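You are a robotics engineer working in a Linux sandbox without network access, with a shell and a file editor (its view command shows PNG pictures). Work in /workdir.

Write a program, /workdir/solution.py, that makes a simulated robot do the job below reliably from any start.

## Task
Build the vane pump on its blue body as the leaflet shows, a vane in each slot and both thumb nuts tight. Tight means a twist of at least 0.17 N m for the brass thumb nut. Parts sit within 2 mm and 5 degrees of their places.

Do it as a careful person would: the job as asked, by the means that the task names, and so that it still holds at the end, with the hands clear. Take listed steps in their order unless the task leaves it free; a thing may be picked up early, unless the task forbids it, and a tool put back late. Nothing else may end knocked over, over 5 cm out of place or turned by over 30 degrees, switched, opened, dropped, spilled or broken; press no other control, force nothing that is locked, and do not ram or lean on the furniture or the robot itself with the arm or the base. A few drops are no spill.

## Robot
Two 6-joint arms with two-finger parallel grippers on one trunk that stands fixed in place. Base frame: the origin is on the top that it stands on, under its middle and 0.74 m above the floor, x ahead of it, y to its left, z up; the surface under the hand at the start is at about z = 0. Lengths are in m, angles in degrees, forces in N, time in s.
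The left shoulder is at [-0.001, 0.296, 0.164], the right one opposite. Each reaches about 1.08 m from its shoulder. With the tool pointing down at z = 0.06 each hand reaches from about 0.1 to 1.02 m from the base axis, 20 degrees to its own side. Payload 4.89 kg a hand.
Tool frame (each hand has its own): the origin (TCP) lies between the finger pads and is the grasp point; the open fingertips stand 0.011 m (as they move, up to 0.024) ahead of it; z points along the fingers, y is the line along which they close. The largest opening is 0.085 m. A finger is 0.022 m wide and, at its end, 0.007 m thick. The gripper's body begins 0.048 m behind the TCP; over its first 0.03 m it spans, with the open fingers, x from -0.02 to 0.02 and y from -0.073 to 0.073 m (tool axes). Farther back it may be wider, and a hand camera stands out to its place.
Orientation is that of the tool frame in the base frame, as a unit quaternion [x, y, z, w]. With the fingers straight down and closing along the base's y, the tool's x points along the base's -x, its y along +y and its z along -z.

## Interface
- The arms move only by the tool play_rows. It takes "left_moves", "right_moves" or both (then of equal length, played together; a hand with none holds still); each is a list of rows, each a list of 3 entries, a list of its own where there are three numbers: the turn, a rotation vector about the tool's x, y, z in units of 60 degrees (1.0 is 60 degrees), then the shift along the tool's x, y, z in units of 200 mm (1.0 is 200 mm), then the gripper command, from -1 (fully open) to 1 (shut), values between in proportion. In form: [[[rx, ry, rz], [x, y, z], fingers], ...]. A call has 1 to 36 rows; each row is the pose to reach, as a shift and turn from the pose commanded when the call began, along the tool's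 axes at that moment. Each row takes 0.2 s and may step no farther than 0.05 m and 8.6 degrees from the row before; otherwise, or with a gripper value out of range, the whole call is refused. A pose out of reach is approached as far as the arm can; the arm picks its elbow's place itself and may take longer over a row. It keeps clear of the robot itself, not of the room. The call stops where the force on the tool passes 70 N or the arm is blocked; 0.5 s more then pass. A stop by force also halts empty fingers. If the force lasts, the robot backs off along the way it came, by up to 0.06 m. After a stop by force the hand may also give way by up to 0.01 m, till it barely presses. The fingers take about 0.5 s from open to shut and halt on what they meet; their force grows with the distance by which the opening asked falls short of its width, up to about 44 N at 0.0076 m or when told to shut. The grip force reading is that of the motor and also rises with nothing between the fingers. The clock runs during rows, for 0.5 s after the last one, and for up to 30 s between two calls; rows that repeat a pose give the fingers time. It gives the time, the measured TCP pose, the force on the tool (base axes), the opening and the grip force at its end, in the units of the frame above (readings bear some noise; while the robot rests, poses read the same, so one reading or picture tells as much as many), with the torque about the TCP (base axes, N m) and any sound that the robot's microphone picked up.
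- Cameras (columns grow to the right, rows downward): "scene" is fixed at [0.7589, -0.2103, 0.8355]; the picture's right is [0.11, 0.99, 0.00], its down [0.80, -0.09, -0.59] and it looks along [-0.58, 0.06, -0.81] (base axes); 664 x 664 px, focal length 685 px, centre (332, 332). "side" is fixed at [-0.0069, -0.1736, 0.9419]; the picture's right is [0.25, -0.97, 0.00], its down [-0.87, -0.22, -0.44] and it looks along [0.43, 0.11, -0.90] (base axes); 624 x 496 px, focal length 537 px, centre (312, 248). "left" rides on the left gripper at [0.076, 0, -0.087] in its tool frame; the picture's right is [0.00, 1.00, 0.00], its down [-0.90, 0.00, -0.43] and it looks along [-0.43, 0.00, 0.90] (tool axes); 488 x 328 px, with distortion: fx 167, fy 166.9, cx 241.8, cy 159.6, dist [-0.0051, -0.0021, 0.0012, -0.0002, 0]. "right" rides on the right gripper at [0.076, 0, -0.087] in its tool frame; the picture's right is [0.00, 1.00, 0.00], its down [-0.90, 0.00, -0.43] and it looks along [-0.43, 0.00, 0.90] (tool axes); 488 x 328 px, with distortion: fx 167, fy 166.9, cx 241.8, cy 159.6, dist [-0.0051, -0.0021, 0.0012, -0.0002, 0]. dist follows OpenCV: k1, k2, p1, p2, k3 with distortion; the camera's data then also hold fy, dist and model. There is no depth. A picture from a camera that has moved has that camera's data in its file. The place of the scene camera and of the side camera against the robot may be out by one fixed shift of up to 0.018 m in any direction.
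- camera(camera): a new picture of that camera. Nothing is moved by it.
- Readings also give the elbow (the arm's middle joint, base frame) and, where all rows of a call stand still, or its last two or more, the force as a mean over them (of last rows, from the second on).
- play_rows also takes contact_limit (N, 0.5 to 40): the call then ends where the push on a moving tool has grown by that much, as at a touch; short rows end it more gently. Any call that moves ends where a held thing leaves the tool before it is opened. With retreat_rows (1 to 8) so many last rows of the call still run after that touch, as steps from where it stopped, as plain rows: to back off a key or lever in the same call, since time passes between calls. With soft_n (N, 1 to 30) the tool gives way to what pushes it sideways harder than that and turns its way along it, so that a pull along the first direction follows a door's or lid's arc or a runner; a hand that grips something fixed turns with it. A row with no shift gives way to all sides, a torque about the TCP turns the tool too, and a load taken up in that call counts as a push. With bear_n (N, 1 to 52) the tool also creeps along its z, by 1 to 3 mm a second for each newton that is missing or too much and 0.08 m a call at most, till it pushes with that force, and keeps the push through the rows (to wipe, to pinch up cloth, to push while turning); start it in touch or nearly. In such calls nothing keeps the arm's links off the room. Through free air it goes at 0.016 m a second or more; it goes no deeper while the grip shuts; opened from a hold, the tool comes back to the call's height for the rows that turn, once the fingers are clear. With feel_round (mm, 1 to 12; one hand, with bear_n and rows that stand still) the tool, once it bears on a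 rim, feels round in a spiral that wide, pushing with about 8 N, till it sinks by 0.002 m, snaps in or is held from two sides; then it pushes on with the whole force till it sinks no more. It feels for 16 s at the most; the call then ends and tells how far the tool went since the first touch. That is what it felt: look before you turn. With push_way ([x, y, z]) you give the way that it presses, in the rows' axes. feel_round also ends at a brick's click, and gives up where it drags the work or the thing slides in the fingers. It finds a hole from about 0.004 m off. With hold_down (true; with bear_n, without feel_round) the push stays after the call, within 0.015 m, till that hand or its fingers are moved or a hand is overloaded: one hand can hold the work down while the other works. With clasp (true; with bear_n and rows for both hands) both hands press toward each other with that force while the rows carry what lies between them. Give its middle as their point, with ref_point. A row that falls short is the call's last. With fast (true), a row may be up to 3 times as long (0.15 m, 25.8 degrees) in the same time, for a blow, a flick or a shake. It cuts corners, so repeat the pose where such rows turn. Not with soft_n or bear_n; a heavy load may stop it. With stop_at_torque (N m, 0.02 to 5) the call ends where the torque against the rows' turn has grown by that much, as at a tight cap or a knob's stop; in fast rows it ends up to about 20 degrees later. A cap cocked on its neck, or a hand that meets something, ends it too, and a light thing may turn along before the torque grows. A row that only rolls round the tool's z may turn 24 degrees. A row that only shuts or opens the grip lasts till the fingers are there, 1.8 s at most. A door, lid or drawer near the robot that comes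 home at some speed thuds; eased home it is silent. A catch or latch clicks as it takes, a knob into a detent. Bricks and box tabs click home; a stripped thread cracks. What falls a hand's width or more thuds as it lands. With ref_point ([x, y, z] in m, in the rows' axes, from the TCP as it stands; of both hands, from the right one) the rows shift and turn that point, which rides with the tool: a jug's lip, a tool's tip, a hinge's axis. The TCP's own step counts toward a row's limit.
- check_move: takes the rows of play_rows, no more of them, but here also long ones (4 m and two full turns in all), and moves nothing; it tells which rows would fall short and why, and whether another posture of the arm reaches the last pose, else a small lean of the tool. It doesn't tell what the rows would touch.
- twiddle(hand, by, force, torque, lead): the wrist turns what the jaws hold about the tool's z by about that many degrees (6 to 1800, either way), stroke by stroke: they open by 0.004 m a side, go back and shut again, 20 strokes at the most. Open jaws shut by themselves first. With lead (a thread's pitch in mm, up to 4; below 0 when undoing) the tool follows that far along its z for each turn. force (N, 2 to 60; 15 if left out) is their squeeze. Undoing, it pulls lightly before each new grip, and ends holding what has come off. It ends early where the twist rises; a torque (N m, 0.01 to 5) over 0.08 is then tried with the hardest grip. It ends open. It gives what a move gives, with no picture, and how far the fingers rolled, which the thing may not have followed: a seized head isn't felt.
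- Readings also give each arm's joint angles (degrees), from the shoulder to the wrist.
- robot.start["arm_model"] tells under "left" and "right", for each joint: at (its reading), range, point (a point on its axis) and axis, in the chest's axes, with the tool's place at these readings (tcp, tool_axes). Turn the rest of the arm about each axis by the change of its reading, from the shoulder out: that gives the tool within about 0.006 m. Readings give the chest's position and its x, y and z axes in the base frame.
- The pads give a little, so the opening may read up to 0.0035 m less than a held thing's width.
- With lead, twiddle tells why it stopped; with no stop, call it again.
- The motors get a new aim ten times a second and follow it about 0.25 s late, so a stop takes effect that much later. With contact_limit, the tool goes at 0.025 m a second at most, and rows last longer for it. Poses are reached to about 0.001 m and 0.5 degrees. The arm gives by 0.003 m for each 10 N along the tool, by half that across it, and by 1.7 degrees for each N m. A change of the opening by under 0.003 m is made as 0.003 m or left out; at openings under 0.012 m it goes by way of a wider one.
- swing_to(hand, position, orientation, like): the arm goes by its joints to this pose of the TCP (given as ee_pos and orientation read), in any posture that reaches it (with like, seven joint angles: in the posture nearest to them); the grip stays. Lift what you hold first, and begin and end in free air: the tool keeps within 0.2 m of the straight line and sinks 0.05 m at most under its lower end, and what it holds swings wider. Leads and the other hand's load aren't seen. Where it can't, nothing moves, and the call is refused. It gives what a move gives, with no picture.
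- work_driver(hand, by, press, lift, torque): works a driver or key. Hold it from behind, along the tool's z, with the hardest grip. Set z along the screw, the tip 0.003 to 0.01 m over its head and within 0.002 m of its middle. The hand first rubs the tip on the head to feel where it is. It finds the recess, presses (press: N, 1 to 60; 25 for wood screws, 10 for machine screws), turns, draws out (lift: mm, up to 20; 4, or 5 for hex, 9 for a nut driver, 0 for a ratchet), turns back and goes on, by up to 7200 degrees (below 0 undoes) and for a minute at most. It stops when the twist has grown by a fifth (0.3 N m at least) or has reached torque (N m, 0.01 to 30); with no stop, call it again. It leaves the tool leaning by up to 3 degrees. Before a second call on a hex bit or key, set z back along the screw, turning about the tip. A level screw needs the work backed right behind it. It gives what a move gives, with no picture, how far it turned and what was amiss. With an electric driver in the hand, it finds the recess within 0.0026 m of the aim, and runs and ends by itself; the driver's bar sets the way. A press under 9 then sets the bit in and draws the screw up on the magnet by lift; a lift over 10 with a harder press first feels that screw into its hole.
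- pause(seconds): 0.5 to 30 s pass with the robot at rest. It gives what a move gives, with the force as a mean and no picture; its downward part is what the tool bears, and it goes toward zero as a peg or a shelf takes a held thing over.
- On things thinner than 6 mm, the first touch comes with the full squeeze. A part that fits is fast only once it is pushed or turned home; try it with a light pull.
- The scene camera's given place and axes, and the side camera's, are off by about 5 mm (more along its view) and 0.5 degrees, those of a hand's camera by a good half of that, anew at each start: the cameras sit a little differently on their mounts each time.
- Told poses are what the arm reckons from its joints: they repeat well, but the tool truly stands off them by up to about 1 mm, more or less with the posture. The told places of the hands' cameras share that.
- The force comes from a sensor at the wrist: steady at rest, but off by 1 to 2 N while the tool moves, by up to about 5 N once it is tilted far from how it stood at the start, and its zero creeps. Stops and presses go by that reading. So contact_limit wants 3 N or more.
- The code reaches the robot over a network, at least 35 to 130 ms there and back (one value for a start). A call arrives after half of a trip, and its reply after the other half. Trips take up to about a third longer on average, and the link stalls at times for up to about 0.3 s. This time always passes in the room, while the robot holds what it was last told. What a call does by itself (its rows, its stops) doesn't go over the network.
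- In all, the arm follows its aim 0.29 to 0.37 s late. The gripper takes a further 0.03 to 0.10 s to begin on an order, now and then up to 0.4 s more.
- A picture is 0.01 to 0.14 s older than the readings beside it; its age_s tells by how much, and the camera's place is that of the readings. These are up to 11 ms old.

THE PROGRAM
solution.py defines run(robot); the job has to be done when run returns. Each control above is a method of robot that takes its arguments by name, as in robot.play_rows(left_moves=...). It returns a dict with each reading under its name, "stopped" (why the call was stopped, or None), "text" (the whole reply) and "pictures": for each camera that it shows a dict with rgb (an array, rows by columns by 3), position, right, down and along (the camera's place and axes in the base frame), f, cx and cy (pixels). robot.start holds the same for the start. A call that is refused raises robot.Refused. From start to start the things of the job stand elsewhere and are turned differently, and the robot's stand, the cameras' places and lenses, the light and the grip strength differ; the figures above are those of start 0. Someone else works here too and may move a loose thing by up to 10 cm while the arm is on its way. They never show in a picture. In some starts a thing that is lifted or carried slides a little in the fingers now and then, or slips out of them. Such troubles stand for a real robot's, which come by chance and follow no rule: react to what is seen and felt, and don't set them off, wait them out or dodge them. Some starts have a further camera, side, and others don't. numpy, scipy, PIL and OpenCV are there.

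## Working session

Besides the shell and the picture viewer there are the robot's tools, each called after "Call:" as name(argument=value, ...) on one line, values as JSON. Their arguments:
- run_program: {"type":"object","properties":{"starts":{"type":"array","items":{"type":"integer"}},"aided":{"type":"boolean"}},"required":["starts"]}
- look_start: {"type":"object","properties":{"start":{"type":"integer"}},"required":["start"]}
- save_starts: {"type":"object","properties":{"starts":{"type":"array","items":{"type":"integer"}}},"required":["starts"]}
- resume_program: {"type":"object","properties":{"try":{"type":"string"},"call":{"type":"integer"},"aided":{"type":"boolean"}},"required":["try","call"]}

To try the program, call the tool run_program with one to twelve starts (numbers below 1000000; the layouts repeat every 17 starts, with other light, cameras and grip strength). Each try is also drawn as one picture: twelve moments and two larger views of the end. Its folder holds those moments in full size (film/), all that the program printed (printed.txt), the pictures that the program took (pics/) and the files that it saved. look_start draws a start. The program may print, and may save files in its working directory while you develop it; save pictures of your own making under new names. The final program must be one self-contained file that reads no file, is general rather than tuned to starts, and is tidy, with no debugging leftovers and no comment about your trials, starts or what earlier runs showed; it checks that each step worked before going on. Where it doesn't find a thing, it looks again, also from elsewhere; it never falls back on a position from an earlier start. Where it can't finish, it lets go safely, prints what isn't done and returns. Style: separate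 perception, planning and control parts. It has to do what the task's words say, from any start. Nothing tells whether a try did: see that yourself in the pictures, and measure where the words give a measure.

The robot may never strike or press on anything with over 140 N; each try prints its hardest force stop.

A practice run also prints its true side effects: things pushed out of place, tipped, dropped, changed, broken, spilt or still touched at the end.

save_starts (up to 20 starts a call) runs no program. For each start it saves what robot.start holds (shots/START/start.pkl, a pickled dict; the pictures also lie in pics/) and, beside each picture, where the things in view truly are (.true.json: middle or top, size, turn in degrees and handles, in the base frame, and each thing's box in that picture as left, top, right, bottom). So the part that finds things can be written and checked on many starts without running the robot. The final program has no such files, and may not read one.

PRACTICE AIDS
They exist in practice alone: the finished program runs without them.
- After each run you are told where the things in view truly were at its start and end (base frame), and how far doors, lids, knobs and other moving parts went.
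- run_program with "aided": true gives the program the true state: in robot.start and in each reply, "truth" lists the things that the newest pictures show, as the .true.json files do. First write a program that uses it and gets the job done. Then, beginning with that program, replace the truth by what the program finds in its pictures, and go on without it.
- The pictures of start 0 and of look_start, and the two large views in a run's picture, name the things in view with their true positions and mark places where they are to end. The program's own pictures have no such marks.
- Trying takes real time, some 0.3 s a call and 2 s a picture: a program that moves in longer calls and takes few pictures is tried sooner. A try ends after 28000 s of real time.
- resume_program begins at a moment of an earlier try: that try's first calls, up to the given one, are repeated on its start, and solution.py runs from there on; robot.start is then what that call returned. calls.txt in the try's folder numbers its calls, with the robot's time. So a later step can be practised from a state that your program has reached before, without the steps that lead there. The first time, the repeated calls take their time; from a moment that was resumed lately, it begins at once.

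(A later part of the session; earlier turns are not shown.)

```bash
cd /workdir/dev && cat p5_job.py | sed -n 400,800p
```

```text
        self.misses.pop()
        if kind is SHAFTS and plan.width < 15 and (hand.opening > THICK_END) != (plan.width > THICK_END):
            self.let_go()
            part.place, part.slot = SHAFT.flipped(part.place), None
            return False
        return True

    def pinch(self, part, plan, tool):
        """Shuts on a fallen part. The fingertips could ride over a low one, so they are first set down beside it
        and then shut no farther than the hold needs."""
        hand = self.hand
        hand.set_opening(plan.width + 4)
        if clearance(shifted(tool, z=-2), plan.width, self.bench.things(part)) < 0:
            hand.push(shifted(tool, z=-3.5), 2.5)
            say(hand, f"down {place_of(hand.tool) - place_of(tool)}")  # DEV
            plan.grasp = inverse(part.place) @ hand.tool
        hand.set_opening(max(plan.width - 6.5, 0))

    def lift(self, part, plan):
        hand = self.hand
        way_out = part.place[:3, 2] if 3 < tilt_of(part.place) < 35 else ORIGIN[:3, 2]
        part.trail.clear()
        part.lose()
        if hand.feel(shifted(hand.aim, *(16 * way_out)), limit=14):
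            raise Trouble(f"the {part.kind.name} is stuck")
        hand.rise_to(plan.carrying_height)

    def recheck_grasp(self, plan, spread):
        """Looks at how a part sits in the fingers. Of a thin one they leave too little in sight."""
        kind = plan.kind
        if not self.holds():
            raise Trouble(f"the {kind.name} has slipped out")
        if not kind.thin:
            view = self.hand.look()
            grip = pose(z=kind.grip_height, yaw=tool_yaw(plan.grasp))
            spread = spread[:5] + (spread[5] * bool(kind.symmetry),)
            fit = fit_pose([(kind.solid, inverse(grip))], plan.held @ grip, [view], spread, self.bench.things(self.part))
            dev("  in hand", view.index, show(inverse(plan.held @ grip) @ fit.pose), round(fit.score, 2), round(fit.seen), true_note(kind, plan.held))  # DEV
            if fit.score > 0.35:
                plan.grasp = grip @ inverse(fit.pose) @ view.tool
        else:  # DEV
            self.hand.look()  # DEV
            dev("  in hand", self.hand.view.index, true_note(kind, plan.held))  # DEV

    def let_go(self):
        hand, plan, self.plan = self.hand, self.plan, None
        if plan:
            hand.set_opening(plan.opening)
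            say(hand, "opened")  # DEV
        hand.rise_to(max(LOOK_HEIGHT + 4, hand.aim[2, 3] + 28 * bool(plan)), step=15)

    def set_down(self, goal, margin=14.0):
        """Lowers the held part by feel, from this margin above its goal, and lets go."""
        hand, plan = self.hand, self.plan
        tool = goal @ plan.grasp
        if apart(tool, hand.aim) > 10 or abs(lean_of(tool) - lean_of(hand.aim)) > 5:
            hand.travel(shifted(tool, z=margin + 30), plan.carrying_height + margin - 14)
        hand.feel(at_height(tool, min(hand.aim[2, 3], tool[2, 3] + 4)), limit=4) or hand.push(shifted(tool, z=-4), 3)
        say(hand, f"set down {show(inverse(goal) @ plan.held)}")  # DEV
        if not self.holds():
            raise Trouble(f"the {plan.kind.name} has slipped out")
        self.part.place = plan.kind.righted(goal)
        self.let_go()

    def straighten(self, part, slot):
        """Pushes a rod that leans in its hole upright; returns whether a hand had room for that."""
        bench, kind = self.bench, part.kind
        upright = bench.holder @ slot
        under_top = shifted(upright, *(transform(part.place, [0, 0, kind.solid.height - 6])[:2] - spot_of(upright)))
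        plan = self.first_possible(under_top, lambda hand: straightenings(hand, kind, under_top, upright, bench.things(part)))
        if plan is None:
            return False
        hand, tool = plan.hand, under_top @ plan.grasp
        self.misses.append((hand, tool))
        hand.set_opening(plan.opening)
        hand.travel(at_height(tool, LOOK_HEIGHT + 4), TRAVEL_HEIGHT)
        if hand.feel(tool, limit=5) or hand.feel(upright @ plan.grasp, limit=6, step=2):
            raise Trouble(f"the fingers met something beside the {kind.name}")
        for opening in np.linspace(plan.opening, kind.width + 1.5, 6)[1:]:
            hand.set_opening(opening)
        hand.set_opening(plan.opening)
        self.let_go()
        part.place = upright
        part.lose()
        self.scout.take_stock(spot_of(upright))
        return True

    def stroke(self, first, last):
        """Sets the shut fingertips lightly on what lies under the first pose, and draws them along to the last."""
        hand = self.hand
        hand.set_opening(0)
        hand.travel(at_height(first, LOOK_HEIGHT + 4), TRAVEL_HEIGHT)
        if hand.feel(shifted(first, z=6), limit=5):
            raise Trouble("the fingertips met something on their way down")
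        hand.push(shifted(first, z=-5), 2.5)
        say(hand, f"on top {place_of(hand.tool) - place_of(first)}")  # DEV
        pressing = shifted(hand.aim, z=-1.2)
        hand.play([pressing] * 3)
        hand.feel(at_height(last, pressing[2, 3]), limit=8, step=2)
        say(hand, "dragged")  # DEV

    def drag(self, part):
        """Draws a part a little way out of a corner in which it can't be gripped."""
        kind, things = part.kind, self.bench.things(part)
        plan = self.first_possible(part.place, lambda hand: drags(hand, kind, part.place, things))
        if plan is None:
            raise Trouble(f"the {kind.name} is out of reach")
        self.misses.append((plan.hand, part.place @ plan.grasp))
        self.stroke(part.place @ plan.grasp, plan.goal @ plan.grasp)
        self.let_go()
        part.lose()
        self.scout.take_stock(transform(plan.goal, kind.solid.middle)[:2])

    def relocate(self, part, clear_way=True):
        """Brings a part to a free spot, upright if one grasp allows that. What is in its way is moved first."""
        bench, kind = self.bench, part.kind
        things = bench.things(part)
        spots = free_spots(bench.bodies, bench.body, kind.solid, part.place, things)
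        spots = [spot for spot in spots if apart(spot, transform(part.place, kind.solid.middle)) > 40][:8]
        for obstacles in (things, bench.things(*bench.parts))[:1 + clear_way]:
            grips = {hand: pinches(hand, kind, part.place, obstacles) for hand in bench.bodies}
            dev("  pinches", {hand.side: len(g) for hand, g in grips.items()}, "spots", len(spots))  # DEV
            for tilt in (0, 90, 180)[:1 + round(tilt_of(part.place) / 90)]:
                plan = self.first_possible(part.place, lambda hand: relocations(
                    hand, kind, part.place, grips[hand], tilt, spots, things))
                if plan is None:
                    continue
                for other in bench.parts:
                    if other is not part and other.place is not None and clearance(
                            part.place @ plan.grasp, plan.opening, [(other.kind.solid, other.place)]) <= 0.4:
                        return self.relocate(other, clear_way=False)
                if self.grip(part, plan):
                    self.lift(part, plan)
                    self.set_down(plan.goal)
                    self.scout.take_stock(transform(plan.goal, kind.solid.middle)[:2])
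                return None
        return self.drag(part)

    def free_hand(self):
        """Sets down what the hand still holds, where it was taken or on a free spot, and lifts the hand clear."""
        bench, hand, part, plan = self.bench, self.hand, self.part, self.plan
        if plan and part.place is None:
            hand.settle()
            part.trail = list(np.linspace(spot_of(plan.held), part.trail[-1], 9))
            if self.holds() and apart(plan.held, part.last_place) > 10:
                hand.rise_to(plan.carrying_height + 20)
                things = bench.things()
                spots = free_spots(bench.bodies, bench.body, plan.kind.solid, hand.aim, things)[:8]
                hold = pose(yaw=tool_yaw(plan.grasp))
                plans = (other for tilt in (0, 90, 180)
                         for other in settings_down(hand, plan.kind, hold, plan.width, plan.grasp, tilt, spots, things))
                goal = next((other.goal for other in plans if hand.reaches(other.goal @ plan.grasp)), part.last_place)
                self.set_down(goal, 34)
            elif self.holds():
                self.set_down(part.last_place)
        self.let_go()

    # ---- seating

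    def plan_fitting(self, step, part):
        bench = self.bench
        for leans in ((0,), (-8, 8, -16, 16))[:1 + (part.kind is not NUTS)] if part.standing else ():
            plan = self.first_possible(part.place, lambda hand: fittings(
                hand, part.kind, part.place, bench.bodies[hand] @ step.seat, bench.things(part), leans))
            if plan:
                return plan
        return None

    def insert(self, step, plan):
        """Brings the held part over its seat and lowers it till the pump guides it."""
        hand, kind, bottom = self.hand, step.kind, plan.goal[2, 3]

        def tool(height, turn=0.0):
            return hand.unturned(at_height(plan.goal @ pose(yaw=turn), height) @ plan.grasp, place_of(inverse(plan.grasp)))

        def guided():
            return plan.held[2, 3] <= step.guided

        above = tool(CLEAR_HEIGHT - 5)
        hand.move(at_height(above, hand.aim[2, 3]), above)
        for turn in (0, 15, -15, 30, 8, -8, 22, -22) if kind is ROTORS else (0, 0):
            if hand.feel(tool(step.entry + 7, turn), limit=6):
                raise Trouble(f"the {kind.name} met something above its seat")
            self.recheck_grasp(plan, (3, 0.3, 3, 0.5, 4, 3))
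            touched = hand.feel(tool(step.entry + 2, turn), limit=6)
            dev("  before entry", touched, show(inverse(plan.goal) @ plan.held))  # DEV
            if kind is DOWELS:
                hand.push(tool(step.entry - 4), 5)
            elif not touched:
                hand.feel(tool(step.entry + 1, turn), tool(bottom + (plan.drop or -2), turn), limit=6, step=3)
            say(hand, f"inserted foot {show(inverse(plan.goal) @ plan.held)}")  # DEV
            if not guided():
                hand.bear(10, soft_n=1)
                say(hand, f"borne foot {show(inverse(plan.goal) @ plan.held)}")  # DEV
            if not guided():
                hand.bear(12, feel_round=3)
                say(hand, f"felt round foot {show(inverse(plan.goal) @ plan.held)}")  # DEV
            if guided() and self.holds():
                if kind is DOWELS:
                    hand.push(tool(bottom + 3), 28)
                if turn:
                    hand.feel(tool(bottom + plan.drop), limit=10)
                return
            hand.rise(step.entry + 7 - plan.held[2, 3], step=6)
        raise Trouble(f"the {kind.name} doesn't go in")

    def tighten(self):
        """Runs a nut down, then tries it with the hardest grip and reads the twist."""
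        hand = self.hand
        for _ in range(7):
            if hand.screw(1800, THREAD_PITCH, NUT_TORQUE):
                say(hand, "screwed")  # DEV
                hand.settle()
                rest, twist = hand.moment[2], 0.0
                hand.set_opening(0)
                for _ in range(10):
                    hand.play([hand.aim @ pose(yaw=1.5)] * 5)
                    twist = max(twist, hand.moment[2] - rest)
                    say(hand, f"tried {hand.moment[2] - rest:.2f}")  # DEV
                    if twist > NUT_TRIED:
                        break
                if twist > NUT_TIGHT:
                    return
        raise Trouble("the thumb nut doesn't get tight")

    def press_home(self, step, part):
        """Sets the shut fingertips on a part and presses; it is home if they come down to the height of its top."""
        bench = self.bench
        for hand in bench.ready_hands():
            bench.use(hand)
            tool = plan_touch(hand, transform(bench.body @ step.seat, step.spot), bench.things())
            if tool is None:
                continue
            hand.set_opening(0)
            hand.travel(at_height(tool, LOOK_HEIGHT + 4), LOOK_HEIGHT + 4)
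            tool = hand.unturned(tool, np.array([0, 0, fingertips(0)]))
            hand.feel(shifted(tool, z=15 if step.kind is DOWELS else 4), limit=5)
            for force in (50, 60) if step.kind is DOWELS else (8, 20):
                proud = hand.push(shifted(tool, z=-4), force) - 4
                say(hand, f"pressed, proud {proud:.2f}")  # DEV
                if proud < HOME_WITHIN:
                    break
            hand.rise_to(LOOK_HEIGHT + 4)
            if not -2.8 < proud < HOME_WITHIN:
                part.place = shifted(part.place, z=proud)
                raise Trouble(f"the top of the {step.name} is felt {proud:+.1f} mm from its height")
            return
        raise Trouble(f"the {step.name} can't be reached to press it home")

    def inspect(self, step, part):
        """Makes sure by eye that a part is in its seat."""
        self.hand.set_opening(FULL_OPENING)
        spread = tuple(min(s, limit) for s, limit in zip(step.kind.spread, (0.5, 0.5, 0, 0, 0, 3)))
        fit = fit_pose([(step.kind.solid, ORIGIN)], part.place, [self.hand.look()], spread, self.bench.things(part), NARROW)
        dev("  inspected", self.hand.view.index, show(inverse(part.place) @ fit.pose), round(fit.score, 2), round(fit.seen), true_note(step.kind, part.place))  # DEV
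        if not step.kind.thin and fit.score < 0.35:
            raise Trouble(f"the {step.name} isn't seen in its seat")

    def draw_in(self, step):
        """Strokes a vane from the cam ring toward the shaft with a corner of the fingertips."""
        bench = self.bench
        line = [[*radius * step.seat[:2, 0], RING_TOP] for radius in (bore_beyond(step.seat) - 1.5, ROTOR.radius - 4.7)]
        for hand in bench.ready_hands():
            bench.use(hand)
            tools = plan_stroke(hand, transform(bench.body, line), bench.things())
            if tools:
                self.stroke(*tools)
                hand.look()  # DEV
                dev("  drawn", (place_of(hand.tool) - place_of(tools[1])).round(2), true_vanes())  # DEV
                if apart(hand.tool, tools[1]) > 7.5:
                    raise Trouble(f"the {step.name} doesn't slide into its slot")
                return
        raise Trouble(f"the {step.name} can't be reached to draw it in")

    def bed_vanes(self):
        """A vane may slide outward as it drops into its slot, so those with room for that are twice drawn back."""
        for step in 2 * [step for step in STEPS if step.kind is VANES and bore_beyond(step.seat) > ROTOR.radius + 3]:
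            try:
                self.draw_in(step)
            except Trouble as trouble:
                print(f"{step.name}: {trouble}.")
                say(self.hand, f"TROUBLE {trouble}")  # DEV
            self.let_go()

    def advance(self, step, part):
        """Does the next thing that a part needs; returns whether it is then fitted."""
        bench, kind = self.bench, part.kind
        self.part = part
        if part.place is None:
            self.scout.search(part)
        hole = None if part.standing else bench.hole_of(part)
        if hole is not None and self.straighten(part, hole):
            return False
        plan = self.plan_fitting(step, part)
        if plan is None:
            self.relocate(part)
            return False
        if not self.grip(part, plan):
            return False
        if not (kind is NUTS and apart(part.place, plan.goal) < 3):
            plan.grasp = centred(kind, inverse(part.place) @ self.hand.tool)
            self.recheck_grasp(plan, (1, 0.3, 0, 0, 0, 2))
            self.lift(part, plan)
            self.insert(step, plan)
        part.place = plan.goal
        seated = inverse(bench.body) @ plan.goal
        if kind is NUTS:
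            self.tighten()
        self.let_go()
        self.press_home(step, part)
        self.inspect(step, part)
        bench.parts.remove(part)
        bench.fitted[step] = seated
        return True

    def recover(self):
        """After a mishap: frees the hand and looks at how things lie round the part."""
        part = self.part
        part.mishaps += 1
        if part.place is not None:
            part.failed_at.append(transform(part.place, part.kind.solid.middle))
        self.free_hand()
        part.lose()
        self.scout.take_stock(part.trail[0] if part.trail else spot_of(self.hand.tool))

    def fit(self, step):
        upset = False
        for _ in range(ATTEMPTS):
            dev("==", step.name, "recover" * upset)  # DEV
            try:
                if upset:
                    self.recover()
                    upset = False
                if self.advance(step, self.bench.next_part(step.kind)):
                    return
            except Trouble as trouble:
                print(f"{step.name}: {trouble}.")
                say(self.hand, f"TROUBLE {trouble}")  # DEV
                upset = True
        raise Hopeless(f"the {step.name} couldn't be fitted")

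    def withdraw(self):
        """Leaves the hand empty and well above the work."""
        for _ in range(3):
            try:
                self.free_hand()
                return self.hand.rise_to(260)
            except Trouble as trouble:
                print(f"Withdrawing: {trouble}.")


def run(robot):
    robot = _Spy(robot)  # DEV
    bench = Bench(robot)
    scout = Scout(bench)
    fitter = Fitter(bench, scout)
    try:
        scout.survey()
        for step in STEPS:
            if step.kind is COVERS:
                fitter.bed_vanes()
            fitter.fit(step)
        print("The pump is built and both thumb nuts are tight.")
    except (Hopeless, Trouble) as reason:
        print(f"Stopped: {reason}. Not done: {', '.join(step.name for step in STEPS if step not in bench.fitted)}.")
    except Exception:  # DEV
        print(traceback.format_exc())  # DEV
    finally:
        save_log()  # DEV
        fitter.withdraw()
```

```bash
cd /workdir/dev && cat p3_control.py
```

```text
# ====================================================================================== CONTROL

DOWN = pose(pitch=180)
FULL_OPENING = 85.0
WRIST_OFFSET, WRIST_LENGTH, WRIST_LINK, WRIST_RADIUS, LOWEST_WRIST = 133.3, 242.0, 99.7, 55.0, 156.0
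LEAFLET_FOOT, LEAFLET_SLOPE, MAST_RADIUS = 445.0, 0.5, 65.0
PARKED_HEADING, SWING_RADIUS, SWING_HEIGHT = 160.0, 470.0, 420.0
ROWS_PER_MOVE = 21
PUSH_STEP, SAG_PER_NEWTON, GIVE_PER_NEWTON = 1.5, 0.06, 0.15


class Trouble(Exception):
    """A move didn't go as planned."""


class OutOfReach(Trouble):
    """The arm didn't get to where it was sent."""


def tool_pose(x, y, z, yaw):
    """The fingers straight down, with the camera looking along yaw."""
    return pose(x, y, z, yaw) @ DOWN


def tool_yaw(tool):
    return float(np.degrees(np.arctan2(-tool[0, 1], tool[1, 1])))


def lean_of(tool):
    return 180 - tilt_of(tool)


def keeps_off_leaflet(points):
    """Whether these points stay before the nearest place that the leaflet's sloping stand may have."""
    return (points[:, 0] - LEAFLET_SLOPE * points[:, 2]).max() < LEAFLET_FOOT


class Hand:
    """One arm with its gripper and camera. Its poses are in the frame in which its camera's places are told.

    tool is where the hand stands and aim is where it was sent; the two differ a little at every stop.
    """

    def __init__(self, robot, side):
        self.robot, self.side = robot, side
        self.base = np.array(robot.start["arm_model"][side]["point"][0][:2]) * 1000
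        self.outward = 1 if side == "left" else -1
        self.mount = Mount()
        self.asked_opening = FULL_OPENING
        self.offsets = []
        self.parked = False
        self.note(robot.start)
        self.aim = self.look().tool

    def note(self, reply):
        self.reply, self.view = reply, None
        self.told = np.eye(4)
        self.told[:3, :3] = Rotation.from_quat(reply[self.side + "_orientation"]).as_matrix()
        self.told[:3, 3] = np.array(reply[self.side + "_ee_pos"]) * 1000
        self.opening = reply[self.side + "_opening"] * 1000
        self.force = np.array(reply[self.side + "_wrist_force"])
        self.moment = np.array(reply[self.side + "_moment"])
        return reply["stopped"] if "stopped" in reply else None

    @property
    def tool(self):
        return self.view.tool if self.view else shifted(self.told, *np.mean(self.offsets, 0))

    def look(self):
        self.view = View(self.robot.camera(camera=self.side)["pictures"][self.side], self.mount, self.opening)
        self.offsets = self.offsets[-7:] + [place_of(self.view.tool) - place_of(self.told)]
        return self.view

    def follow(self, sent):
        """Keeps the aim where the hand was sent, unless the hand has ended somewhere else."""
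        miss, turn = place_of(self.tool) - place_of(sent), turn_of(self.tool @ inverse(sent))
        across, down = (0.25 if length(part) < 1.3 else 1.0 for part in (miss[:2], miss[2]))
        self.aim = shifted(sent, *(miss * [across, across, down]))
        if length(turn) > 0.9:
            self.aim[:3, :3] = self.tool[:3, :3]

    def unturned(self, tool, point):
        """The pose that puts a point of the hand where tool would, sparing the wrist a turn that is too small to make."""
        if length(turn_of(tool @ inverse(self.tool))) > 1.0:
            return tool
        return shifted(self.aim, *(transform(tool, point) - self.tool[:3, :3] @ point - place_of(self.aim)))

    def wrist(self, tool):
        """Where the wrist is at this pose, seen from the arm's base."""
        return transform(tool, [0, 0, -WRIST_LENGTH])[:2] - self.base

    def heading(self, tool):
        """Where the arm points at this pose."""
        away = self.wrist(tool)
        aside = np.arcsin(min(1.0, WRIST_OFFSET / max(length(away), 1.0)))
        return float(np.degrees(np.arctan2(away[1], away[0]) + self.outward * aside))

    def twist(self, tool):
        """About how far the last joint is from its middle at this pose."""
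        return wrapped(tool_yaw(tool) - self.heading(tool))

    def upright(self, x, y, z):
        """The fingers straight down at this place, with the last joint in its middle."""
        return tool_pose(x, y, z, self.heading(tool_pose(x, y, z, 0)))

    def is_at_ease(self, spot):
        """Whether the hand has room to move all round this spot."""
        return 270 < length(spot - self.base) < 790 and self.heading(tool_pose(*spot, 0, 0)) * self.outward > -56

    def between(self, start, end, step, turn_step):
        """Poses from start to end: round the arm's base where it's in the way, turning as the last joint allows."""
        swing = self.twist(end) - self.twist(start) + self.heading(end) - self.heading(start)
        rest = turn_of(inverse(start) @ pose(yaw=-swing) @ end)
        first, last = (complex(*(frame[:2, 3] - self.base)) for frame in (start, end))
        shares = np.linspace(0, 1, 41)
        track = first + shares * (last - first)
        if abs(track).min() < min(abs(first), abs(last), 320) - 5:
            track = (np.interp(shares, (0, 1), np.abs([first, last]))
                     * np.exp(1j * np.interp(shares, (0, 1), np.angle([first, last]))))
        rise = end[2, 3] - start[2, 3]
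        span = np.hypot(abs(np.diff(track)).max() * 40, rise)
        count = int(max(1, np.ceil(span / step), np.ceil((abs(swing) + length(rest)) / turn_step)))
        poses = []
        for share in np.arange(1, count + 1) / count:
            frame = twisted(pose(yaw=share * swing) @ start, np.r_[0, 0, 0, np.radians(rest * share)])
            spot = np.interp(share, shares, track)
            frame[:3, 3] = self.base[0] + spot.real, self.base[1] + spot.imag, start[2, 3] + share * rise
            poses.append(frame)
        return poses

    def way(self, stations, step, turn_step):
        starts = [self.aim] + list(stations)
        return [frame for start, end in zip(starts, stations) for frame in self.between(start, end, step, turn_step)]

    def rows(self, poses):
        back, turn, rows = inverse(self.aim), np.zeros(3), []
        fingers = float(np.clip(1 - 2 * self.asked_opening / FULL_OPENING, -1, 1))
        for frame in poses:
            short = turn_of(back @ frame)
            ways_round = [short + laps * 360 * short / max(length(short), 1e-9) for laps in (0, -1, 1)]
            turn = ways_round[int(np.argmin([length(other - turn) for other in ways_round]))]
            rows.append([(turn / 60).round(7).tolist(), (place_of(back @ frame) / 200).round(7).tolist(), fingers])
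        return {self.side + "_moves": rows}

    def keeps_off_room(self, tool):
        """Whether a leaning hand and its wrist stay off the bench, the leaflet's stand and the mast on the trunk."""
        if lean_of(tool) < 18:
            return True
        wrist = transform(tool, [0, 0, -WRIST_LENGTH])
        outward = tool[:2, 2] @ polar(1.0, self.heading(tool))
        sinking = WRIST_LINK * max(outward, 0.0) / np.hypot(outward, tool[2, 2])
        points = np.vstack([transform(tool, gripper_shape(40)[0]), wrist + [WRIST_RADIUS, 0, 0]])
        return (wrist[2] - sinking > LOWEST_WRIST and transform(tool, CAMERA_HOUSING)[:, 2].min() > 15
                and length(wrist[:2]) > MAST_RADIUS + WRIST_RADIUS and keeps_off_leaflet(points)
                and np.linalg.norm(points[:, :2], axis=1).min() > MAST_RADIUS)

    def may_reach(self, tool):
        """A quick look at whether a pose lies within the arm's ring and the last joint's range, and before the mast."""
        behind_mast = tool[0, 3] < MAST_RADIUS and abs(tool[1, 3]) < 220
        return (225 < length(self.wrist(tool)) < 915 and abs(self.twist(tool)) < 168
                and not behind_mast and self.keeps_off_room(tool))

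    def reaches(self, *stations):
        """Whether the arm can go through these poses without meeting the robot or a joint's end."""
        if not (all(map(self.may_reach, stations)) and all(map(self.keeps_off_room, self.way(stations, 60, 20)))):
            return False
        try:
            reply = self.robot.check_move(**self.rows(self.way(stations, 150, 60)))
        except self.robot.Refused:
            return False
        return "fall short" not in reply["text"]

    def play(self, poses, **options):
        """Plays one call; returns why it stopped early, or None."""
        try:
            stopped = self.note(self.robot.play_rows(**self.rows(poses), **options))
        except self.robot.Refused as refusal:
            raise Trouble(f"a move of the {self.side} arm was refused: {refusal}") from refusal
        self.follow(poses[-1])
        if stopped and "left the tool" in stopped:
            raise Trouble("the part slipped from the fingers")
        return stopped

    def settle(self):
        self.play([self.aim] * 5)

    def move(self, *stations, step=40.0):
        """Goes through free air by way of these poses."""
        poses = self.way(stations, step, 7.5)
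        poses.append(poses[-1])
        for first in range(0, len(poses), ROWS_PER_MOVE):
            if first and length(place_of(self.aim) - place_of(poses[first])) > 48:
                raise OutOfReach(f"the {self.side} arm fell behind on its way")
            stopped = self.play(poses[first:first + ROWS_PER_MOVE])
            if stopped:
                raise Trouble(f"the {self.side} arm was {stopped}")
        if length(place_of(self.tool) - place_of(stations[-1])) > 15:
            raise OutOfReach(f"the {self.side} arm fell short of its aim")

    def travel(self, target, height):
        """Goes up to the height, across, and down to the target."""
        self.move(at_height(self.aim, max(height, self.aim[2, 3])), at_height(target, max(height, target[2, 3])), target)

    def rise(self, by, step=15.0):
        if by > 0.5:
            self.move(shifted(self.aim, z=by), step=step)

    def rise_to(self, height, step=30.0):
        self.rise(height - self.aim[2, 3], step)

    def feel(self, *stations, limit=5.0, step=4.0):
        """Goes slowly by way of these poses; returns whether a touch ended the way."""
        poses = self.way(stations, step, 4.0)
        poses.append(poses[-1])
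        return any(self.play(poses[first:first + 36], contact_limit=limit) for first in range(0, len(poses), 36))

    def push(self, target, force):
        """Goes straight down to the target, or till the push reaches this force, and then eases off.

        A loaded arm creeps outward, so each step steers against that. Returns how far the hand stayed above the target.
        """
        origin, rest, trim = self.aim, self.force, np.zeros(2)
        outward = polar(SAG_PER_NEWTON, self.heading(origin))
        for count in range(1, 40):
            load, miss = self.force - rest, place_of(self.tool) - place_of(target)
            if miss[2] < PUSH_STEP / 3 or load[2] >= force:
                break
            trim -= 0.5 * (miss[:2] - GIVE_PER_NEWTON * load[:2])
            sent = shifted(origin, *(trim - outward * max(load[2], 0)), -PUSH_STEP * count)
            if self.play([sent] * 2):
                break
            self.aim = sent
            say(self, f"      push {count} miss {(place_of(self.tool) - place_of(target)).round(2)}")  # DEV
        left = self.tool[2, 3] - target[2, 3]
        self.play([shifted(origin, *(trim / 2), self.tool[2, 3] - origin[2, 3])] * 3)
        return left

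    def bear(self, force, seconds=2.0, **options):
        """Lets the arm push down by itself with this force, then eases off without lifting."""
        downward = (-self.aim[2, :3]).round(5).tolist()
        self.play([self.aim] * round(seconds / 0.2), bear_n=force, push_way=downward, **options)
        say(self, f"    bearing {force}")  # DEV
        self.play([self.aim] * 6, bear_n=1, push_way=downward)

    def set_opening(self, width):
        if min(width, FULL_OPENING) != self.asked_opening:
            self.asked_opening = min(width, FULL_OPENING)
            self.play([self.aim])

    def screw(self, angle, pitch, torque):
        """Turns what stands between the fingers clockwise; returns why that ended early, or None."""
        stopped = self.note(self.robot.twiddle(hand=self.side, by=angle, lead=pitch, torque=torque))
        self.asked_opening = self.opening
        self.follow(self.aim)
        return stopped

    def swung(self, heading):
        """The pose high up with the arm pointing this far to its own side."""
        yaw = heading * self.outward
        spot = self.base + polar(SWING_RADIUS, yaw) + polar(WRIST_OFFSET, yaw - 90 * self.outward)
        return tool_pose(*spot, SWING_HEIGHT, yaw)

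    def park(self):
        """Swings the arm back, so that its shoulder leaves room for the other hand."""
        if not self.parked:
            heading = max(0.0, self.heading(self.aim) * self.outward)
            self.move(at_height(self.aim, max(self.aim[2, 3], 190)), self.swung(heading), self.swung(PARKED_HEADING))
            self.parked = True

    def unpark(self):
        if self.parked:
            self.parked = False
            self.move(self.swung(0))
```

```bash
cd /workdir/dev && cat p1_shapes.py
```

```text
"""Builds the vane pump: dowels, shaft, cam ring, rotor, vanes, cover and thumb nuts, in the leaflet's order.

Lengths are in mm and angles in degrees; poses are 4 x 4 matrices in the base frame.
The parts are GEOMETRY (shapes), PERCEPTION (pictures to poses), CONTROL (the hands),
PLANNING (grasps, ways and the choice of hand) and THE JOB (the steps with their checks).
"""
import copy
import functools
import itertools
from dataclasses import dataclass, field

import cv2
import numpy as np
from scipy import fft
from scipy.spatial import ConvexHull
from scipy.spatial.transform import Rotation

# ====================================================================================== GEOMETRY

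EDGE_SPACING = 1.8
ORIGIN = np.eye(4)


def pose(x=0.0, y=0.0, z=0.0, yaw=0.0, pitch=0.0, roll=0.0):
    result = np.eye(4)
    result[:3, :3] = Rotation.from_euler("ZYX", [yaw, pitch, roll], degrees=True).as_matrix()
    result[:3, 3] = x, y, z
    return result


def shifted(frame, x=0.0, y=0.0, z=0.0):
    return pose(x, y, z) @ frame


def at_height(frame, z):
    return shifted(frame, z=z - frame[2, 3])


def inverse(frame):
    return np.linalg.inv(frame)


def transform(frame, points):
    return np.asarray(points, float) @ frame[:3, :3].T + frame[:3, 3]


def place_of(frame):
    return frame[:3, 3].copy()


def spot_of(frame):
    return frame[:2, 3].copy()


def yaw_of(frame):
    return float(np.degrees(np.arctan2(frame[1, 0], frame[0, 0])))


def turn_of(frame):
    return Rotation.from_matrix(frame[:3, :3]).as_rotvec(degrees=True)


def tilt_of(frame):
    return float(np.degrees(np.arccos(np.clip(frame[2, 2], -1, 1))))


def wrapped(angle, period=360.0):
    return (angle + period / 2) % period - period / 2


def polar(radius, angle):
    return radius * np.array([np.cos(np.radians(angle)), np.sin(np.radians(angle))])


def length(vector):
    return float(np.linalg.norm(vector))


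def apart(one, other):
    """How far two spots or poses lie from each other, seen from above."""
    return length(np.subtract(*(item[:2, 3] if np.ndim(item) == 2 else item[:2] for item in (one, other))))


def left_of(vectors):
    return np.stack([-vectors[..., 1], vectors[..., 0]], -1)


class Disc:
    def __init__(self, radius, centre=(0.0, 0.0)):
        self.radius, self.centre = radius, np.array(centre, float)

    def distance(self, xy):
        return np.hypot(xy[..., 0] - self.centre[0], xy[..., 1] - self.centre[1]) - self.radius

    def rim(self, start=0.0, end=360.0):
        count = max(4, int(np.radians(end - start) * self.radius / min(EDGE_SPACING, self.radius / 2.5)))
        normals = polar(1.0, start + (np.arange(count) + 0.5) / count * (end - start)).T
        return self.centre + self.radius * normals, left_of(normals)

    def uprights(self, eye):
        away = eye[:2] - self.centre
        if length(away) <= self.radius:
            return np.zeros((0, 2))
        bearing = np.degrees(np.arctan2(away[1], away[0]))
        half = np.degrees(np.arccos(self.radius / length(away)))
        return self.centre + polar(self.radius, bearing + np.array([-half, half])).T


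class Polygon:
    """A convex outline with its corners in counter-clockwise order."""

    def __init__(self, corners):
        self.corners = np.array(corners, float)
        self.sides = np.roll(self.corners, -1, 0) - self.corners
        self.normals = -left_of(self.sides) / np.linalg.norm(self.sides, axis=1, keepdims=True)

    def distance(self, xy):
        return (xy @ self.normals.T - (self.corners * self.normals).sum(1)).max(-1)

    def rim(self):
        points, tangents = [], []
        for corner, side in zip(self.corners, self.sides):
            span = length(side)
            count = max(3, int(span / (EDGE_SPACING if span < 60 else 2 * EDGE_SPACING)))
            points.append(corner + np.linspace(1.2 / span, 1 - 1.2 / span, count)[:, None] * side)
            tangents.append(np.tile(side / span, (count, 1)))
        return np.vstack(points), np.vstack(tangents)

    def uprights(self, eye):
        return self.corners


def rectangle(size_x, size_y, centre=(0.0, 0.0), angle=0.0):
    corners = np.array([[1, 1], [-1, 1], [-1, -1], [1, -1]]) * [size_x / 2, size_y / 2]
    return Polygon(corners @ pose(yaw=angle)[:2, :2].T + centre)


def hexagon(across_flats, centre=(0.0, 0.0)):
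    return Polygon(polar(across_flats / np.sqrt(3), 30 + 60 * np.arange(6)).T + centre)


class Prism:
    """Outlines less holes, drawn up between two heights. Marks are further lines on its top."""

    def __init__(self, low, high, outlines, holes=(), marks=(), rims=(0.5, 1.0), sides=0.7):
        self.low, self.high, self.outlines, self.holes = low, high, list(outlines), list(holes)
        self.side_weight = sides
        points, tangents = (np.vstack(part) for part in zip(*(s.rim() for s in self.outlines + self.holes)))
        on_rim = abs(self.distance(points)) < 0.01
        points, tangents = points[on_rim], tangents[on_rim]
        self.centre = (points.min(0) + points.max(0)) / 2
        self.radius = np.linalg.norm(points - self.centre, axis=1).max() + 1.5
        lines = [(points, tangents, low, rims[0]), (points, tangents, high, rims[1])]
        lines += [(*mark, high, 1.0) for mark in marks]
        self.rims = np.vstack([np.c_[p, np.full(len(p), z), t, np.zeros(len(p)), np.full(len(p), weight)]
                               for p, t, z, weight in lines])

    def distance(self, xy):
        return np.max([np.min([s.distance(xy) for s in self.outlines], 0)] + [-h.distance(xy) for h in self.holes], 0)

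    def points(self):
        """Points on its rims and, more thinly, on the walls between them."""
        foot = self.rims[self.rims[:, 2] == self.low, :3]
        walls = [foot[::3] + [0, 0, rise] for rise in np.arange(10, self.high - self.low - 4, 10)]
        return np.vstack([self.rims[:, :3], *walls])

    def edges(self, eye):
        """Rows of point, tangent and weight for the rims and for the upright edges seen from the eye."""
        feet = np.vstack([s.uprights(eye) for s in self.outlines + self.holes])
        feet = feet[abs(self.distance(feet)) < 0.01]
        heights = np.arange(self.low + 1.5, self.high - 1.0, 1.3 * EDGE_SPACING)
        uprights = [[*foot, z, 0, 0, 1, self.side_weight] for foot in feet for z in heights]
        return np.vstack([self.rims, np.reshape(uprights, (-1, 7))])

    def hides(self, points, eye, margin):
        ray = eye - points
        rise = np.where(abs(ray[:, 2]) < 1e-6, 1e-6, ray[:, 2])
        levels = np.array([[self.low - margin], [self.high + margin]])
        crossings = np.sort((levels - points[:, 2]) / rise, axis=0)
        run = np.maximum(np.linalg.norm(ray[:, :2], axis=1), 1e-6)
        nearest = ((self.centre - points[:, :2]) * ray[:, :2]).sum(1) / run ** 2
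        miss = np.linalg.norm(points[:, :2] + nearest[:, None] * ray[:, :2] - self.centre, axis=1)
        half = np.sqrt(np.maximum((self.radius + margin) ** 2 - miss ** 2, 0)) / run
        clear = (max(margin, 0) * 2) / np.linalg.norm(ray, axis=1)
        first = np.max([crossings[0], nearest - half, clear], 0)
        last = np.min([crossings[1], nearest + half, np.ones(len(points))], 0)
        hidden = last > first
        steps = first[hidden, None] + np.linspace(0, 1, 12) ** 1.5 * (last - first)[hidden, None]
        samples = points[hidden, None, :2] + steps[..., None] * ray[hidden, None, :2]
        hidden[hidden] = self.distance(samples).min(1) < margin
        return hidden


class Solid:
    """A shape made of prisms. A steel rod on its side mirrors the bench in its flanks and shows as a thinner gleam,
    which is made for the bearing at which its upper side lies in its own frame."""

    def __init__(self, *prisms, gleam=None):
        self.prisms, self.gleam = prisms, gleam
        self.height = max(prism.high for prism in prisms)
        self.points = np.vstack([prism.points() for prism in prisms])
        self.middle = np.array([0, 0, self.height / 2])
        self.radius = float(np.linalg.norm(self.points[:, :2], axis=1).max())

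    def core(self):
        """Points all through its inside."""
        step = 1.0 if self.radius < 20 else 3.0
        across = np.arange(-round(self.radius / step), round(self.radius / step) + 1) * step
        grid = np.stack(np.meshgrid(across, across, np.arange(1.2, self.height, step)), -1).reshape(-1, 3)
        return grid[self.distance(grid) < -1.1]

    def look(self, place):
        """The shape that the eye makes out at this pose."""
        if self.gleam is None or abs(place[2, 2]) > 0.8:
            return self
        return self.gleam(5 * round(np.degrees(np.arctan2(place[2, 1], place[2, 0])) / 5))

    def upper_side(self, place):
        """Points just under the faces that look upward at this pose."""
        upper = self.core[self.distance(self.core + (2.6 if self.radius < 20 else 7.0) * place[2, :3]) > 0]
        return upper[::len(upper) // 150 + 1]

    def hides(self, points, eye, margin):
        return np.any([prism.hides(points, eye, margin) for prism in self.prisms], 0)

    def distance(self, points):
        return np.min([np.max([p.distance(points[:, :2]), points[:, 2] - p.high, p.low - points[:, 2]], 0)
                       for p in self.prisms], 0)

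    def edges(self, eye, faint=False):
        rows = np.vstack([prism.edges(eye) for prism in self.prisms])
        rows = rows[(rows[:, 6] > 0) | faint]
        return rows[~self.hides(rows[:, :3], eye, -0.15)]

    def flipped(self, place):
        """The pose in which it takes up the same room with its ends changed over."""
        return place @ pose(z=self.height, pitch=180)

    def resting(self, turn):
        """Its pose on the bench when turned this way, with its middle over the origin."""
        return shifted(turn, *-transform(turn, self.middle)[:2], -transform(turn, self.points)[:, 2].min())


@functools.lru_cache(maxsize=None)
def dowel_gleam(_):
    return Solid(Prism(CHAMFER, 48 - CHAMFER, [Disc(2.5)], rims=(0.7, 0.7), sides=1))


@functools.lru_cache(maxsize=None)
def shaft_gleam(up):
    return Solid(Prism(CHAMFER, 33, [Disc(4.5, polar(1.8, up))], rims=(1, 0), sides=0.6),
                 Prism(33.2, 56.8, [rectangle(0.2, 8.8, polar(7.4, up), up)], rims=(1.5, 1.5), sides=0.7),
                 Prism(57, 96 - CHAMFER, [Disc(4.0, polar(1.6, up))], rims=(0, 1), sides=0.6))


# The parts, each in a frame with its origin in the middle of its foot.
EAR_CIRCLE = 45.6
STUDS = [polar(EAR_CIRCLE, angle) for angle in (20, 200)]
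DOWEL_HOLES = [polar(EAR_CIRCLE, angle) for angle in (110, 305)]
PLATE_TOP, BODY_TOP, RING_TOP, COVER_TOP, STUD_TOP = 7.5, 40.0, 66.0, 75.0, 85.8
DOWEL_FOOT, SHAFT_FOOT, VANE_CIRCLE, CHAMFER = 26.0, 8.0, 20.2, 0.6
FLANGE = [Disc(39.9)] + [Disc(9.25, ear) for ear in STUDS + DOWEL_HOLES]
EAR_HOLES = [Disc(4.35, ear) for ear in STUDS + DOWEL_HOLES]
BORE = Disc(31.4, (0, 3.3))
PORTS = [Disc(radius).rim(angle - 34, angle + 34) for radius in (20.5, 25.4) for angle in (0, 180)]
BOLTS = [Disc(5.0, (x, y)) for x in (-52.6, 52.6) for y in (-52.6, 52.6)]
FITTINGS = [rectangle(22, 12, polar(49, angle), angle) for angle in (160, 250)]

BODY = Solid(
    Prism(0, PLATE_TOP, [rectangle(121.2, 121.2)], rims=(0, 0.6), sides=0),
    Prism(PLATE_TOP, PLATE_TOP + 4, BOLTS, rims=(0, 0.2), sides=0),
    Prism(15, 27, FITTINGS, rims=(0, 0), sides=0),
    Prism(PLATE_TOP, BODY_TOP - CHAMFER, FLANGE, [Disc(7.05)] + [Disc(4.0, hole) for hole in DOWEL_HOLES], PORTS,
          rims=(0, 1), sides=0),
    *[Prism(BODY_TOP, STUD_TOP - CHAMFER / 2, [Disc(3.3, stud)], rims=(0, 0.3), sides=0.4) for stud in STUDS])
RING = Solid(Prism(0, 26.0, FLANGE, [BORE] + EAR_HOLES))
COVER = Solid(Prism(0, 8.5, FLANGE, EAR_HOLES, rims=(0.3, 1)),
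              Prism(8.5, 24.8, [Disc(13.4)], [Disc(6.45)], rims=(0, 1), sides=0.3))
SLOTS = [rectangle(20, 5.9, polar(22, angle), angle) for angle in range(0, 360, 60)]
ROTOR = Solid(Prism(0, 26.0, [Disc(26.7)], [hexagon(15.5)] + SLOTS, rims=(0.3, 1), sides=0.4))
NUT = Solid(Prism(0, 8, [Disc(7.8)], [Disc(4.5)], rims=(0.6, 0), sides=0.6),
            Prism(8, 20.9, [Disc(10.6)], [Disc(4.5)], rims=(0.4, 1)))
DOWEL = Solid(Prism(0, 48, [Disc(3.3)], rims=(0.7, 1), sides=0),
              Prism(CHAMFER, 48 - CHAMFER, [Disc(3.85)], rims=(0.4, 0), sides=1), gleam=dowel_gleam)
SHAFT = Solid(Prism(0, 33, [Disc(6.85)], rims=(0.5, 0), sides=1),
              Prism(33, 57, [hexagon(15.0)], rims=(0.3, 0.7), sides=0.7),
              Prism(57, 96, [Disc(6.1)], rims=(0, 1), sides=1), gleam=shaft_gleam)
VANE = Solid(Prism(0, 26, [rectangle(14.8, 4.9)], rims=(1, 1), sides=1))

# The wooden holder, with the places of what stands in it.
HOLDER_FLOOR, HOLDER_TOP = 5.0, 14.0
HOLDER_DOWELS = [pose(x, 40, HOLDER_FLOOR) for x in (-48, 48)]
HOLDER_SHAFT = pose(0, 40, HOLDER_FLOOR)
HOLDER_VANES = [pose(x, y, HOLDER_FLOOR) for y in (-8, -46) for x in (-48, 0, 48)]
HOLDER = Solid(Prism(0, HOLDER_TOP, [rectangle(140, 130)],
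                     [rectangle(16, 6, place_of(p)[:2]) for p in HOLDER_VANES]
                     + [Disc(4.5, place_of(p)[:2]) for p in HOLDER_DOWELS] + [Disc(7.3, place_of(HOLDER_SHAFT)[:2])],
                     rims=(0.3, 0.6), sides=0.3))


def fingertips(opening):
    """How far the fingertips stand ahead of the TCP at this opening."""
    return np.sqrt(57.5 ** 2 - (opening / 2 - 5.7) ** 2) - 33.0


def box_corners(x, y, z):
    return np.array(list(itertools.product(x, y, z)), float)


def gripper_hulls(opening):
    """Convex pieces of the gripper in the tool frame, each as its corner points."""
    half, tip = opening / 2, fingertips(opening)
    finger = [
        box_corners((-11, 11), (half, half + 7.5), (tip - 38, tip)),
        np.vstack([box_corners((-8, 8), (half + 5, half + 12), (tip - 8,)),
                   box_corners((-13.5, 13.5), (half + 2, half + 16), (tip - 36, tip - 50))]),
        np.vstack([box_corners((-19.5, 19.5), (half + 1.5, half + 13), (tip - 38, tip - 50)),
                   box_corners((-19.5, 19.5), (7, 20), (-82,))]),
        np.vstack([box_corners((-13.5, 13.5), (half + 10, half + 31), (tip - 46, tip - 56)),
                   box_corners((-13.5, 13.5), (half / 6 + 50, half / 6 + 66), (-78,))]),
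    ]
    palm = np.vstack([box_corners((-20, 20), (-18, 18), (-48.5,)), box_corners((-33, 33), (-35, 35), (-85, -110))])
    return finger + [piece * [1, -1, 1] for piece in finger] + [palm]


CAMERA_HOUSING = box_corners((30, 104), (-24, 24), (-76, -125))


@functools.lru_cache(maxsize=None)
def gripper_shape(opening):
    """The corners of the gripper with its camera, and the planes of its convex pieces."""
    pieces = gripper_hulls(opening) + [CAMERA_HOUSING]
    return np.vstack(pieces), [np.unique(ConvexHull(piece).equations.round(6), axis=0) for piece in pieces]
```

```bash
cd /workdir/dev && cat v.sh && ls /workdir | head -30 && ls /workdir/tries 2>/dev/null | tail -40; cat e10a.py; cat data.py
```

```text
#!/bin/bash
# usage: v.sh run [from-pattern] [to-pattern]
cat /workdir/runs/$1/dev.txt | grep -v "^\[{" | grep -v "  push " | sed 's/: p=.* F=/ F=/; s/array//g; s/np.float64//g; s/ M=\[[^]]*\]//; s/  */ /g; s/\[ /[/g; s/ \]/]/g' | cut -c1-${W:-170} | if [ -n "$2" ]; then sed -n "/$2/,/${3:-zzzz}/p"; else cat; fi
dev
pics
runs
shots
solution.py
start0


def run(robot):
    if "arm_model" not in robot.start:
        robot.start["arm_model"] = {"left": {"point": [[0.06, 0.42, 0]]}, "right": {"point": [[0.06, -0.42, 0]]}}
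    robot = _Spy(robot)
    bench = Bench(robot)
    scout = Scout(bench)
    fitter = Fitter(bench, scout)
    try:
        for hand in bench.hands:
            if abs(hand.heading(hand.aim)) > 120 or hand.aim[0, 3] < -100: hand.parked = True
        gone = STEPS[:DONE + 1]
        lost = None
        for step in gone:
            lost = next(p for p in bench.parts if p.kind is step.kind)
            bench.parts.remove(lost)
        _pump = Bench.pump
        views = scout.survey() if DONE < 3 else None
        if DONE >= 3:
            for hand in bench.hands: hand.park()
            for hand in bench.hands:
                bench.use(hand)
                for step in STEPS[:DONE]: bench.fitted[step] = step.seat
                views = []
                for tool in calibration_poses(hand, BODY_AT[:2, 3]):
                    hand.move(tool) if views else hand.travel(tool, TRAVEL_HEIGHT)
                    views.append(hand.look())
                if len(views) < 4: continue
                pieces = [p for p in bench.pump() if p[0] in (BODY, RING)]
                fit = fit_pose(pieces, BODY_AT, views, reaches=(5, 4, 3) + WIDE, calibrate=True)
                hand.mount.calibrated = True
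                fit = fit_pose(pieces, fit.pose, views, reaches=NARROW, calibrate=True)
                dev("cal", show(fit.pose), fit.score)
                bench.bodies[hand] = fit.pose
        for step in STEPS[:DONE]: bench.fitted[step] = step.seat
        lost.slot = None
        lost.trail = [np.array(TRAIL)]
        bench.parts.append(lost)
        if DONE == 11: fitter.bed_vanes()
        else: fitter.fit(STEPS[DONE])
        print("fitted")
    except (Hopeless, Trouble) as reason:
        print("Stopped", reason)
    except Exception:
        print(traceback.format_exc())
    finally:
        save_log()
        fitter.withdraw()
DONE, TRAIL, BODY_AT = 11, (420., 5.), pose(240, 5, 0, -90)
import sys, pickle, glob, cv2, numpy as np
sys.path.insert(0, '/workdir/dev')
def load(run):
    L = pickle.load(open(f'/workdir/runs/{run}/log.pkl', 'rb'))
    for e in L:
        if e['pic']['rgb'].ndim < 3: e['pic']['rgb'] = cv2.imdecode(e['pic']['rgb'], 1)
    return L
SURVEY = {0: '018_start0', **{s: f'019_start{s}' for s in range(1, 9)}, **{s: f'020_start{s}' for s in range(9, 17)}}
```

```bash
cd /workdir/runs/044_start62 && ls && cat printed.txt | head -10 && cd /workdir/dev && W=220 ./v.sh 044_start62 "== cam ring" | head -50; sed -n 1,400p /workdir/runs/044_start62/calls.txt | awk '$2+0>380 || $3+0>380' | head -5
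```

```text
calls.txt
dev.txt
film
film.png
log.pkl
pics
printed.txt
solution.py
cam ring: the fingers met something beside the cam ring.
cam ring: the cam ring is out of reach.
cam ring: the cam ring is out of reach.
cam ring: the cam ring is out of reach.
cam ring: the cam ring is out of reach.
cam ring: the cam ring is out of reach.
cam ring: the cam ring is out of reach.
cam ring: the cam ring is out of reach.
cam ring: the cam ring is out of reach.
cam ring: the cam ring is out of reach.
== cam ring 
 plan right grasp [0. 0. 25.15] [-25. 0. 0.] w 80.0 goal [290.8 55.14 40.] [-89.93 0. 0.] drop 0 leans 0 0
 located 39 [121.57 170.2 0.] [132. 0. 0.] 0.79 441 T d=[-0.5 -0.4 0.] yaw=-0 tilt=0
 located 40 [121.59 170.22 0.] [132. 0. 0.] 0.44 857 T d=[-78.6 -5.4 0.] yaw=8 tilt=0
 393.7 r touched [0.60283877 0.35409035 12.09105104] F=[1. 0. 1.8] w=85.1 g=0.6 ["stopped in row 7 (right hand): the force on the tool changed by as much as was asked; the commanded pose now lies on the row's line, as fa
 393.7 r TROUBLE the fingers met something beside the cam ring F=[1. 0. 1.8] w=85.1 g=0.6 ["stopped in row 7 (right hand): the force on the tool changed by as much as was asked; the commanded pose now lies on the row's l
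== cam ring recover
 stock [122. 170.] [41, 42, 43]
 last cam ring [123. 172.] 0.02 1353
 fits cam ring [41, 42, 43] [([44, 165, 13], 0, 0.75, 1220), ([44, 165, 13], 1, 0.71, 1224), ([43, 165, 13], 0, 0.42, 1235), ([44, 165, 13], 0, 0.39, 1231)] T [([41, 163, 13], 0)]
 fits cam ring [44, 45] [([44, 165, 13], 0, 0.66, 809), ([44, 165, 13], 0, 0.65, 811), ([44, 165, 14], 1, 0.63, 808), ([44, 165, 14], 1, 0.62, 808)] T [([41, 163, 13], 0)]
 => [44.01 165.24 0.29] [139.84 -0.23 0.01] 0.75 T d=[-1.3 -0.1 -0.3] yaw=0 tilt=0
 pinches {'left': 0, 'right': 0} spots 8
 pinches {'left': 0, 'right': 0} spots 8
 434.3 r TROUBLE the cam ring is out of reach F=[0.1 -0.3 -0.3] w=85.1 g=0.0 
== cam ring recover
 stock [44. 165.] [46, 47]
 last cam ring [44. 165.] 0.76 904
 pinches {'left': 0, 'right': 0} spots 8
 pinches {'left': 0, 'right': 0} spots 8
 444.7 r TROUBLE the cam ring is out of reach F=[0.3 -0.5 0.4] w=85.1 g=0.0 
== cam ring recover
 stock [44. 165.] [48, 49]
 last cam ring [44. 165.] 0.77 904
 pinches {'left': 0, 'right': 0} spots 8
 pinches {'left': 0, 'right': 0} spots 8
 451.6 r TROUBLE the cam ring is out of reach F=[0.1 -0.5 0.1] w=85.1 g=0.0 
== cam ring recover
 stock [44. 165.] [50, 51]
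 last cam ring [44. 165.] 0.79 905
 fits cam ring [50, 51] [([44, 165, 13], 0, 0.54, 904), ([44, 165, 13], 1, 0.5, 904), ([44, 165, 13], 0, 0.19, 902), ([44, 165, 13], 0, 0.19, 901)] T [([41, 163, 13], 0)]
 fits cam ring [52, 53] [([44, 165, 13], 0, 0.44, 808), ([44, 165, 13], 0, 0.43, 810), ([44, 165, 14], 1, 0.39, 807), ([44, 165, 14], 1, 0.39, 808)] T [([41, 163, 13], 0)]
 stock [44. 165.] [54, 55]
 last cam ring [44. 165.] 0.77 903
 fits cam ring [54, 55] [([44, 165, 13], 0, 0.52, 904), ([44, 165, 14], 1, 0.48, 904), ([44, 165, 13], 0, 0.2, 902), ([44, 165, 13], 0, 0.18, 902)] T [([41, 163, 13], 0)]
 fits cam ring [56, 57] [([44, 165, 13], 0, 0.42, 809), ([44, 165, 13], 0, 0.41, 809), ([44, 165, 13], 0, 0.37, 808), ([44, 165, 13], 0, 0.37, 808)] T [([41, 163, 13], 0)]
 => [43.9 165.12 0.26] [139.81 -0.13 0.08] 0.54 T d=[-1.2 -0. -0.3] yaw=0 tilt=0
 pinches {'left': 0, 'right': 0} spots 8
 pinches {'left': 0, 'right': 0} spots 8
 516.2 r TROUBLE the cam ring is out of reach F=[0. 0. -0.3] w=85.1 g=0.0 
== cam ring recover
 stock [44. 165.] [58, 59]
 last cam ring [44. 165.] 0.77 904
 fits cam ring [58, 59] [([44, 165, 13], 0, 0.45, 905), ([44, 165, 13], 1, 0.4, 905), ([44, 165, 13], 0, 0.11, 902), ([44, 165, 13], 0, 0.11, 902)] T [([41, 163, 13], 0)]
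 fits cam ring [60, 61] [([44, 165, 13], 0, 0.36, 808), ([44, 165, 13], 0, 0.33, 810), ([44, 165, 14], 1, 0.32, 808), ([44, 165, 14], 1, 0.32, 808)] T [([41, 163, 13], 0)]
 stock [44. 165.] [62, 63]
 last cam ring [44. 165.] 0.77 904
 fits cam ring [62, 63] [([44, 165, 13], 0, 0.45, 904), ([44, 165, 13], 1, 0.4, 904), ([44, 165, 13], 0, 0.12, 902), ([44, 165, 13], 0, 0.12, 901)] T [([41, 163, 13], 0)]
 fits cam ring [64, 65] [([44, 165, 13], 0, 0.33, 807), ([44, 165, 13], 0, 0.32, 809), ([44, 165, 14], 1, 0.3, 807), ([44, 165, 14], 1, 0.3, 807)] T [([41, 163, 13], 0)]
 stock [150. 205.] [66, 67, 68]
245 380.1 s play_rows
246 381.7 s play_rows
247 381.9 s camera
248 382.1 s check_move
249 385.2 s play_rows
```

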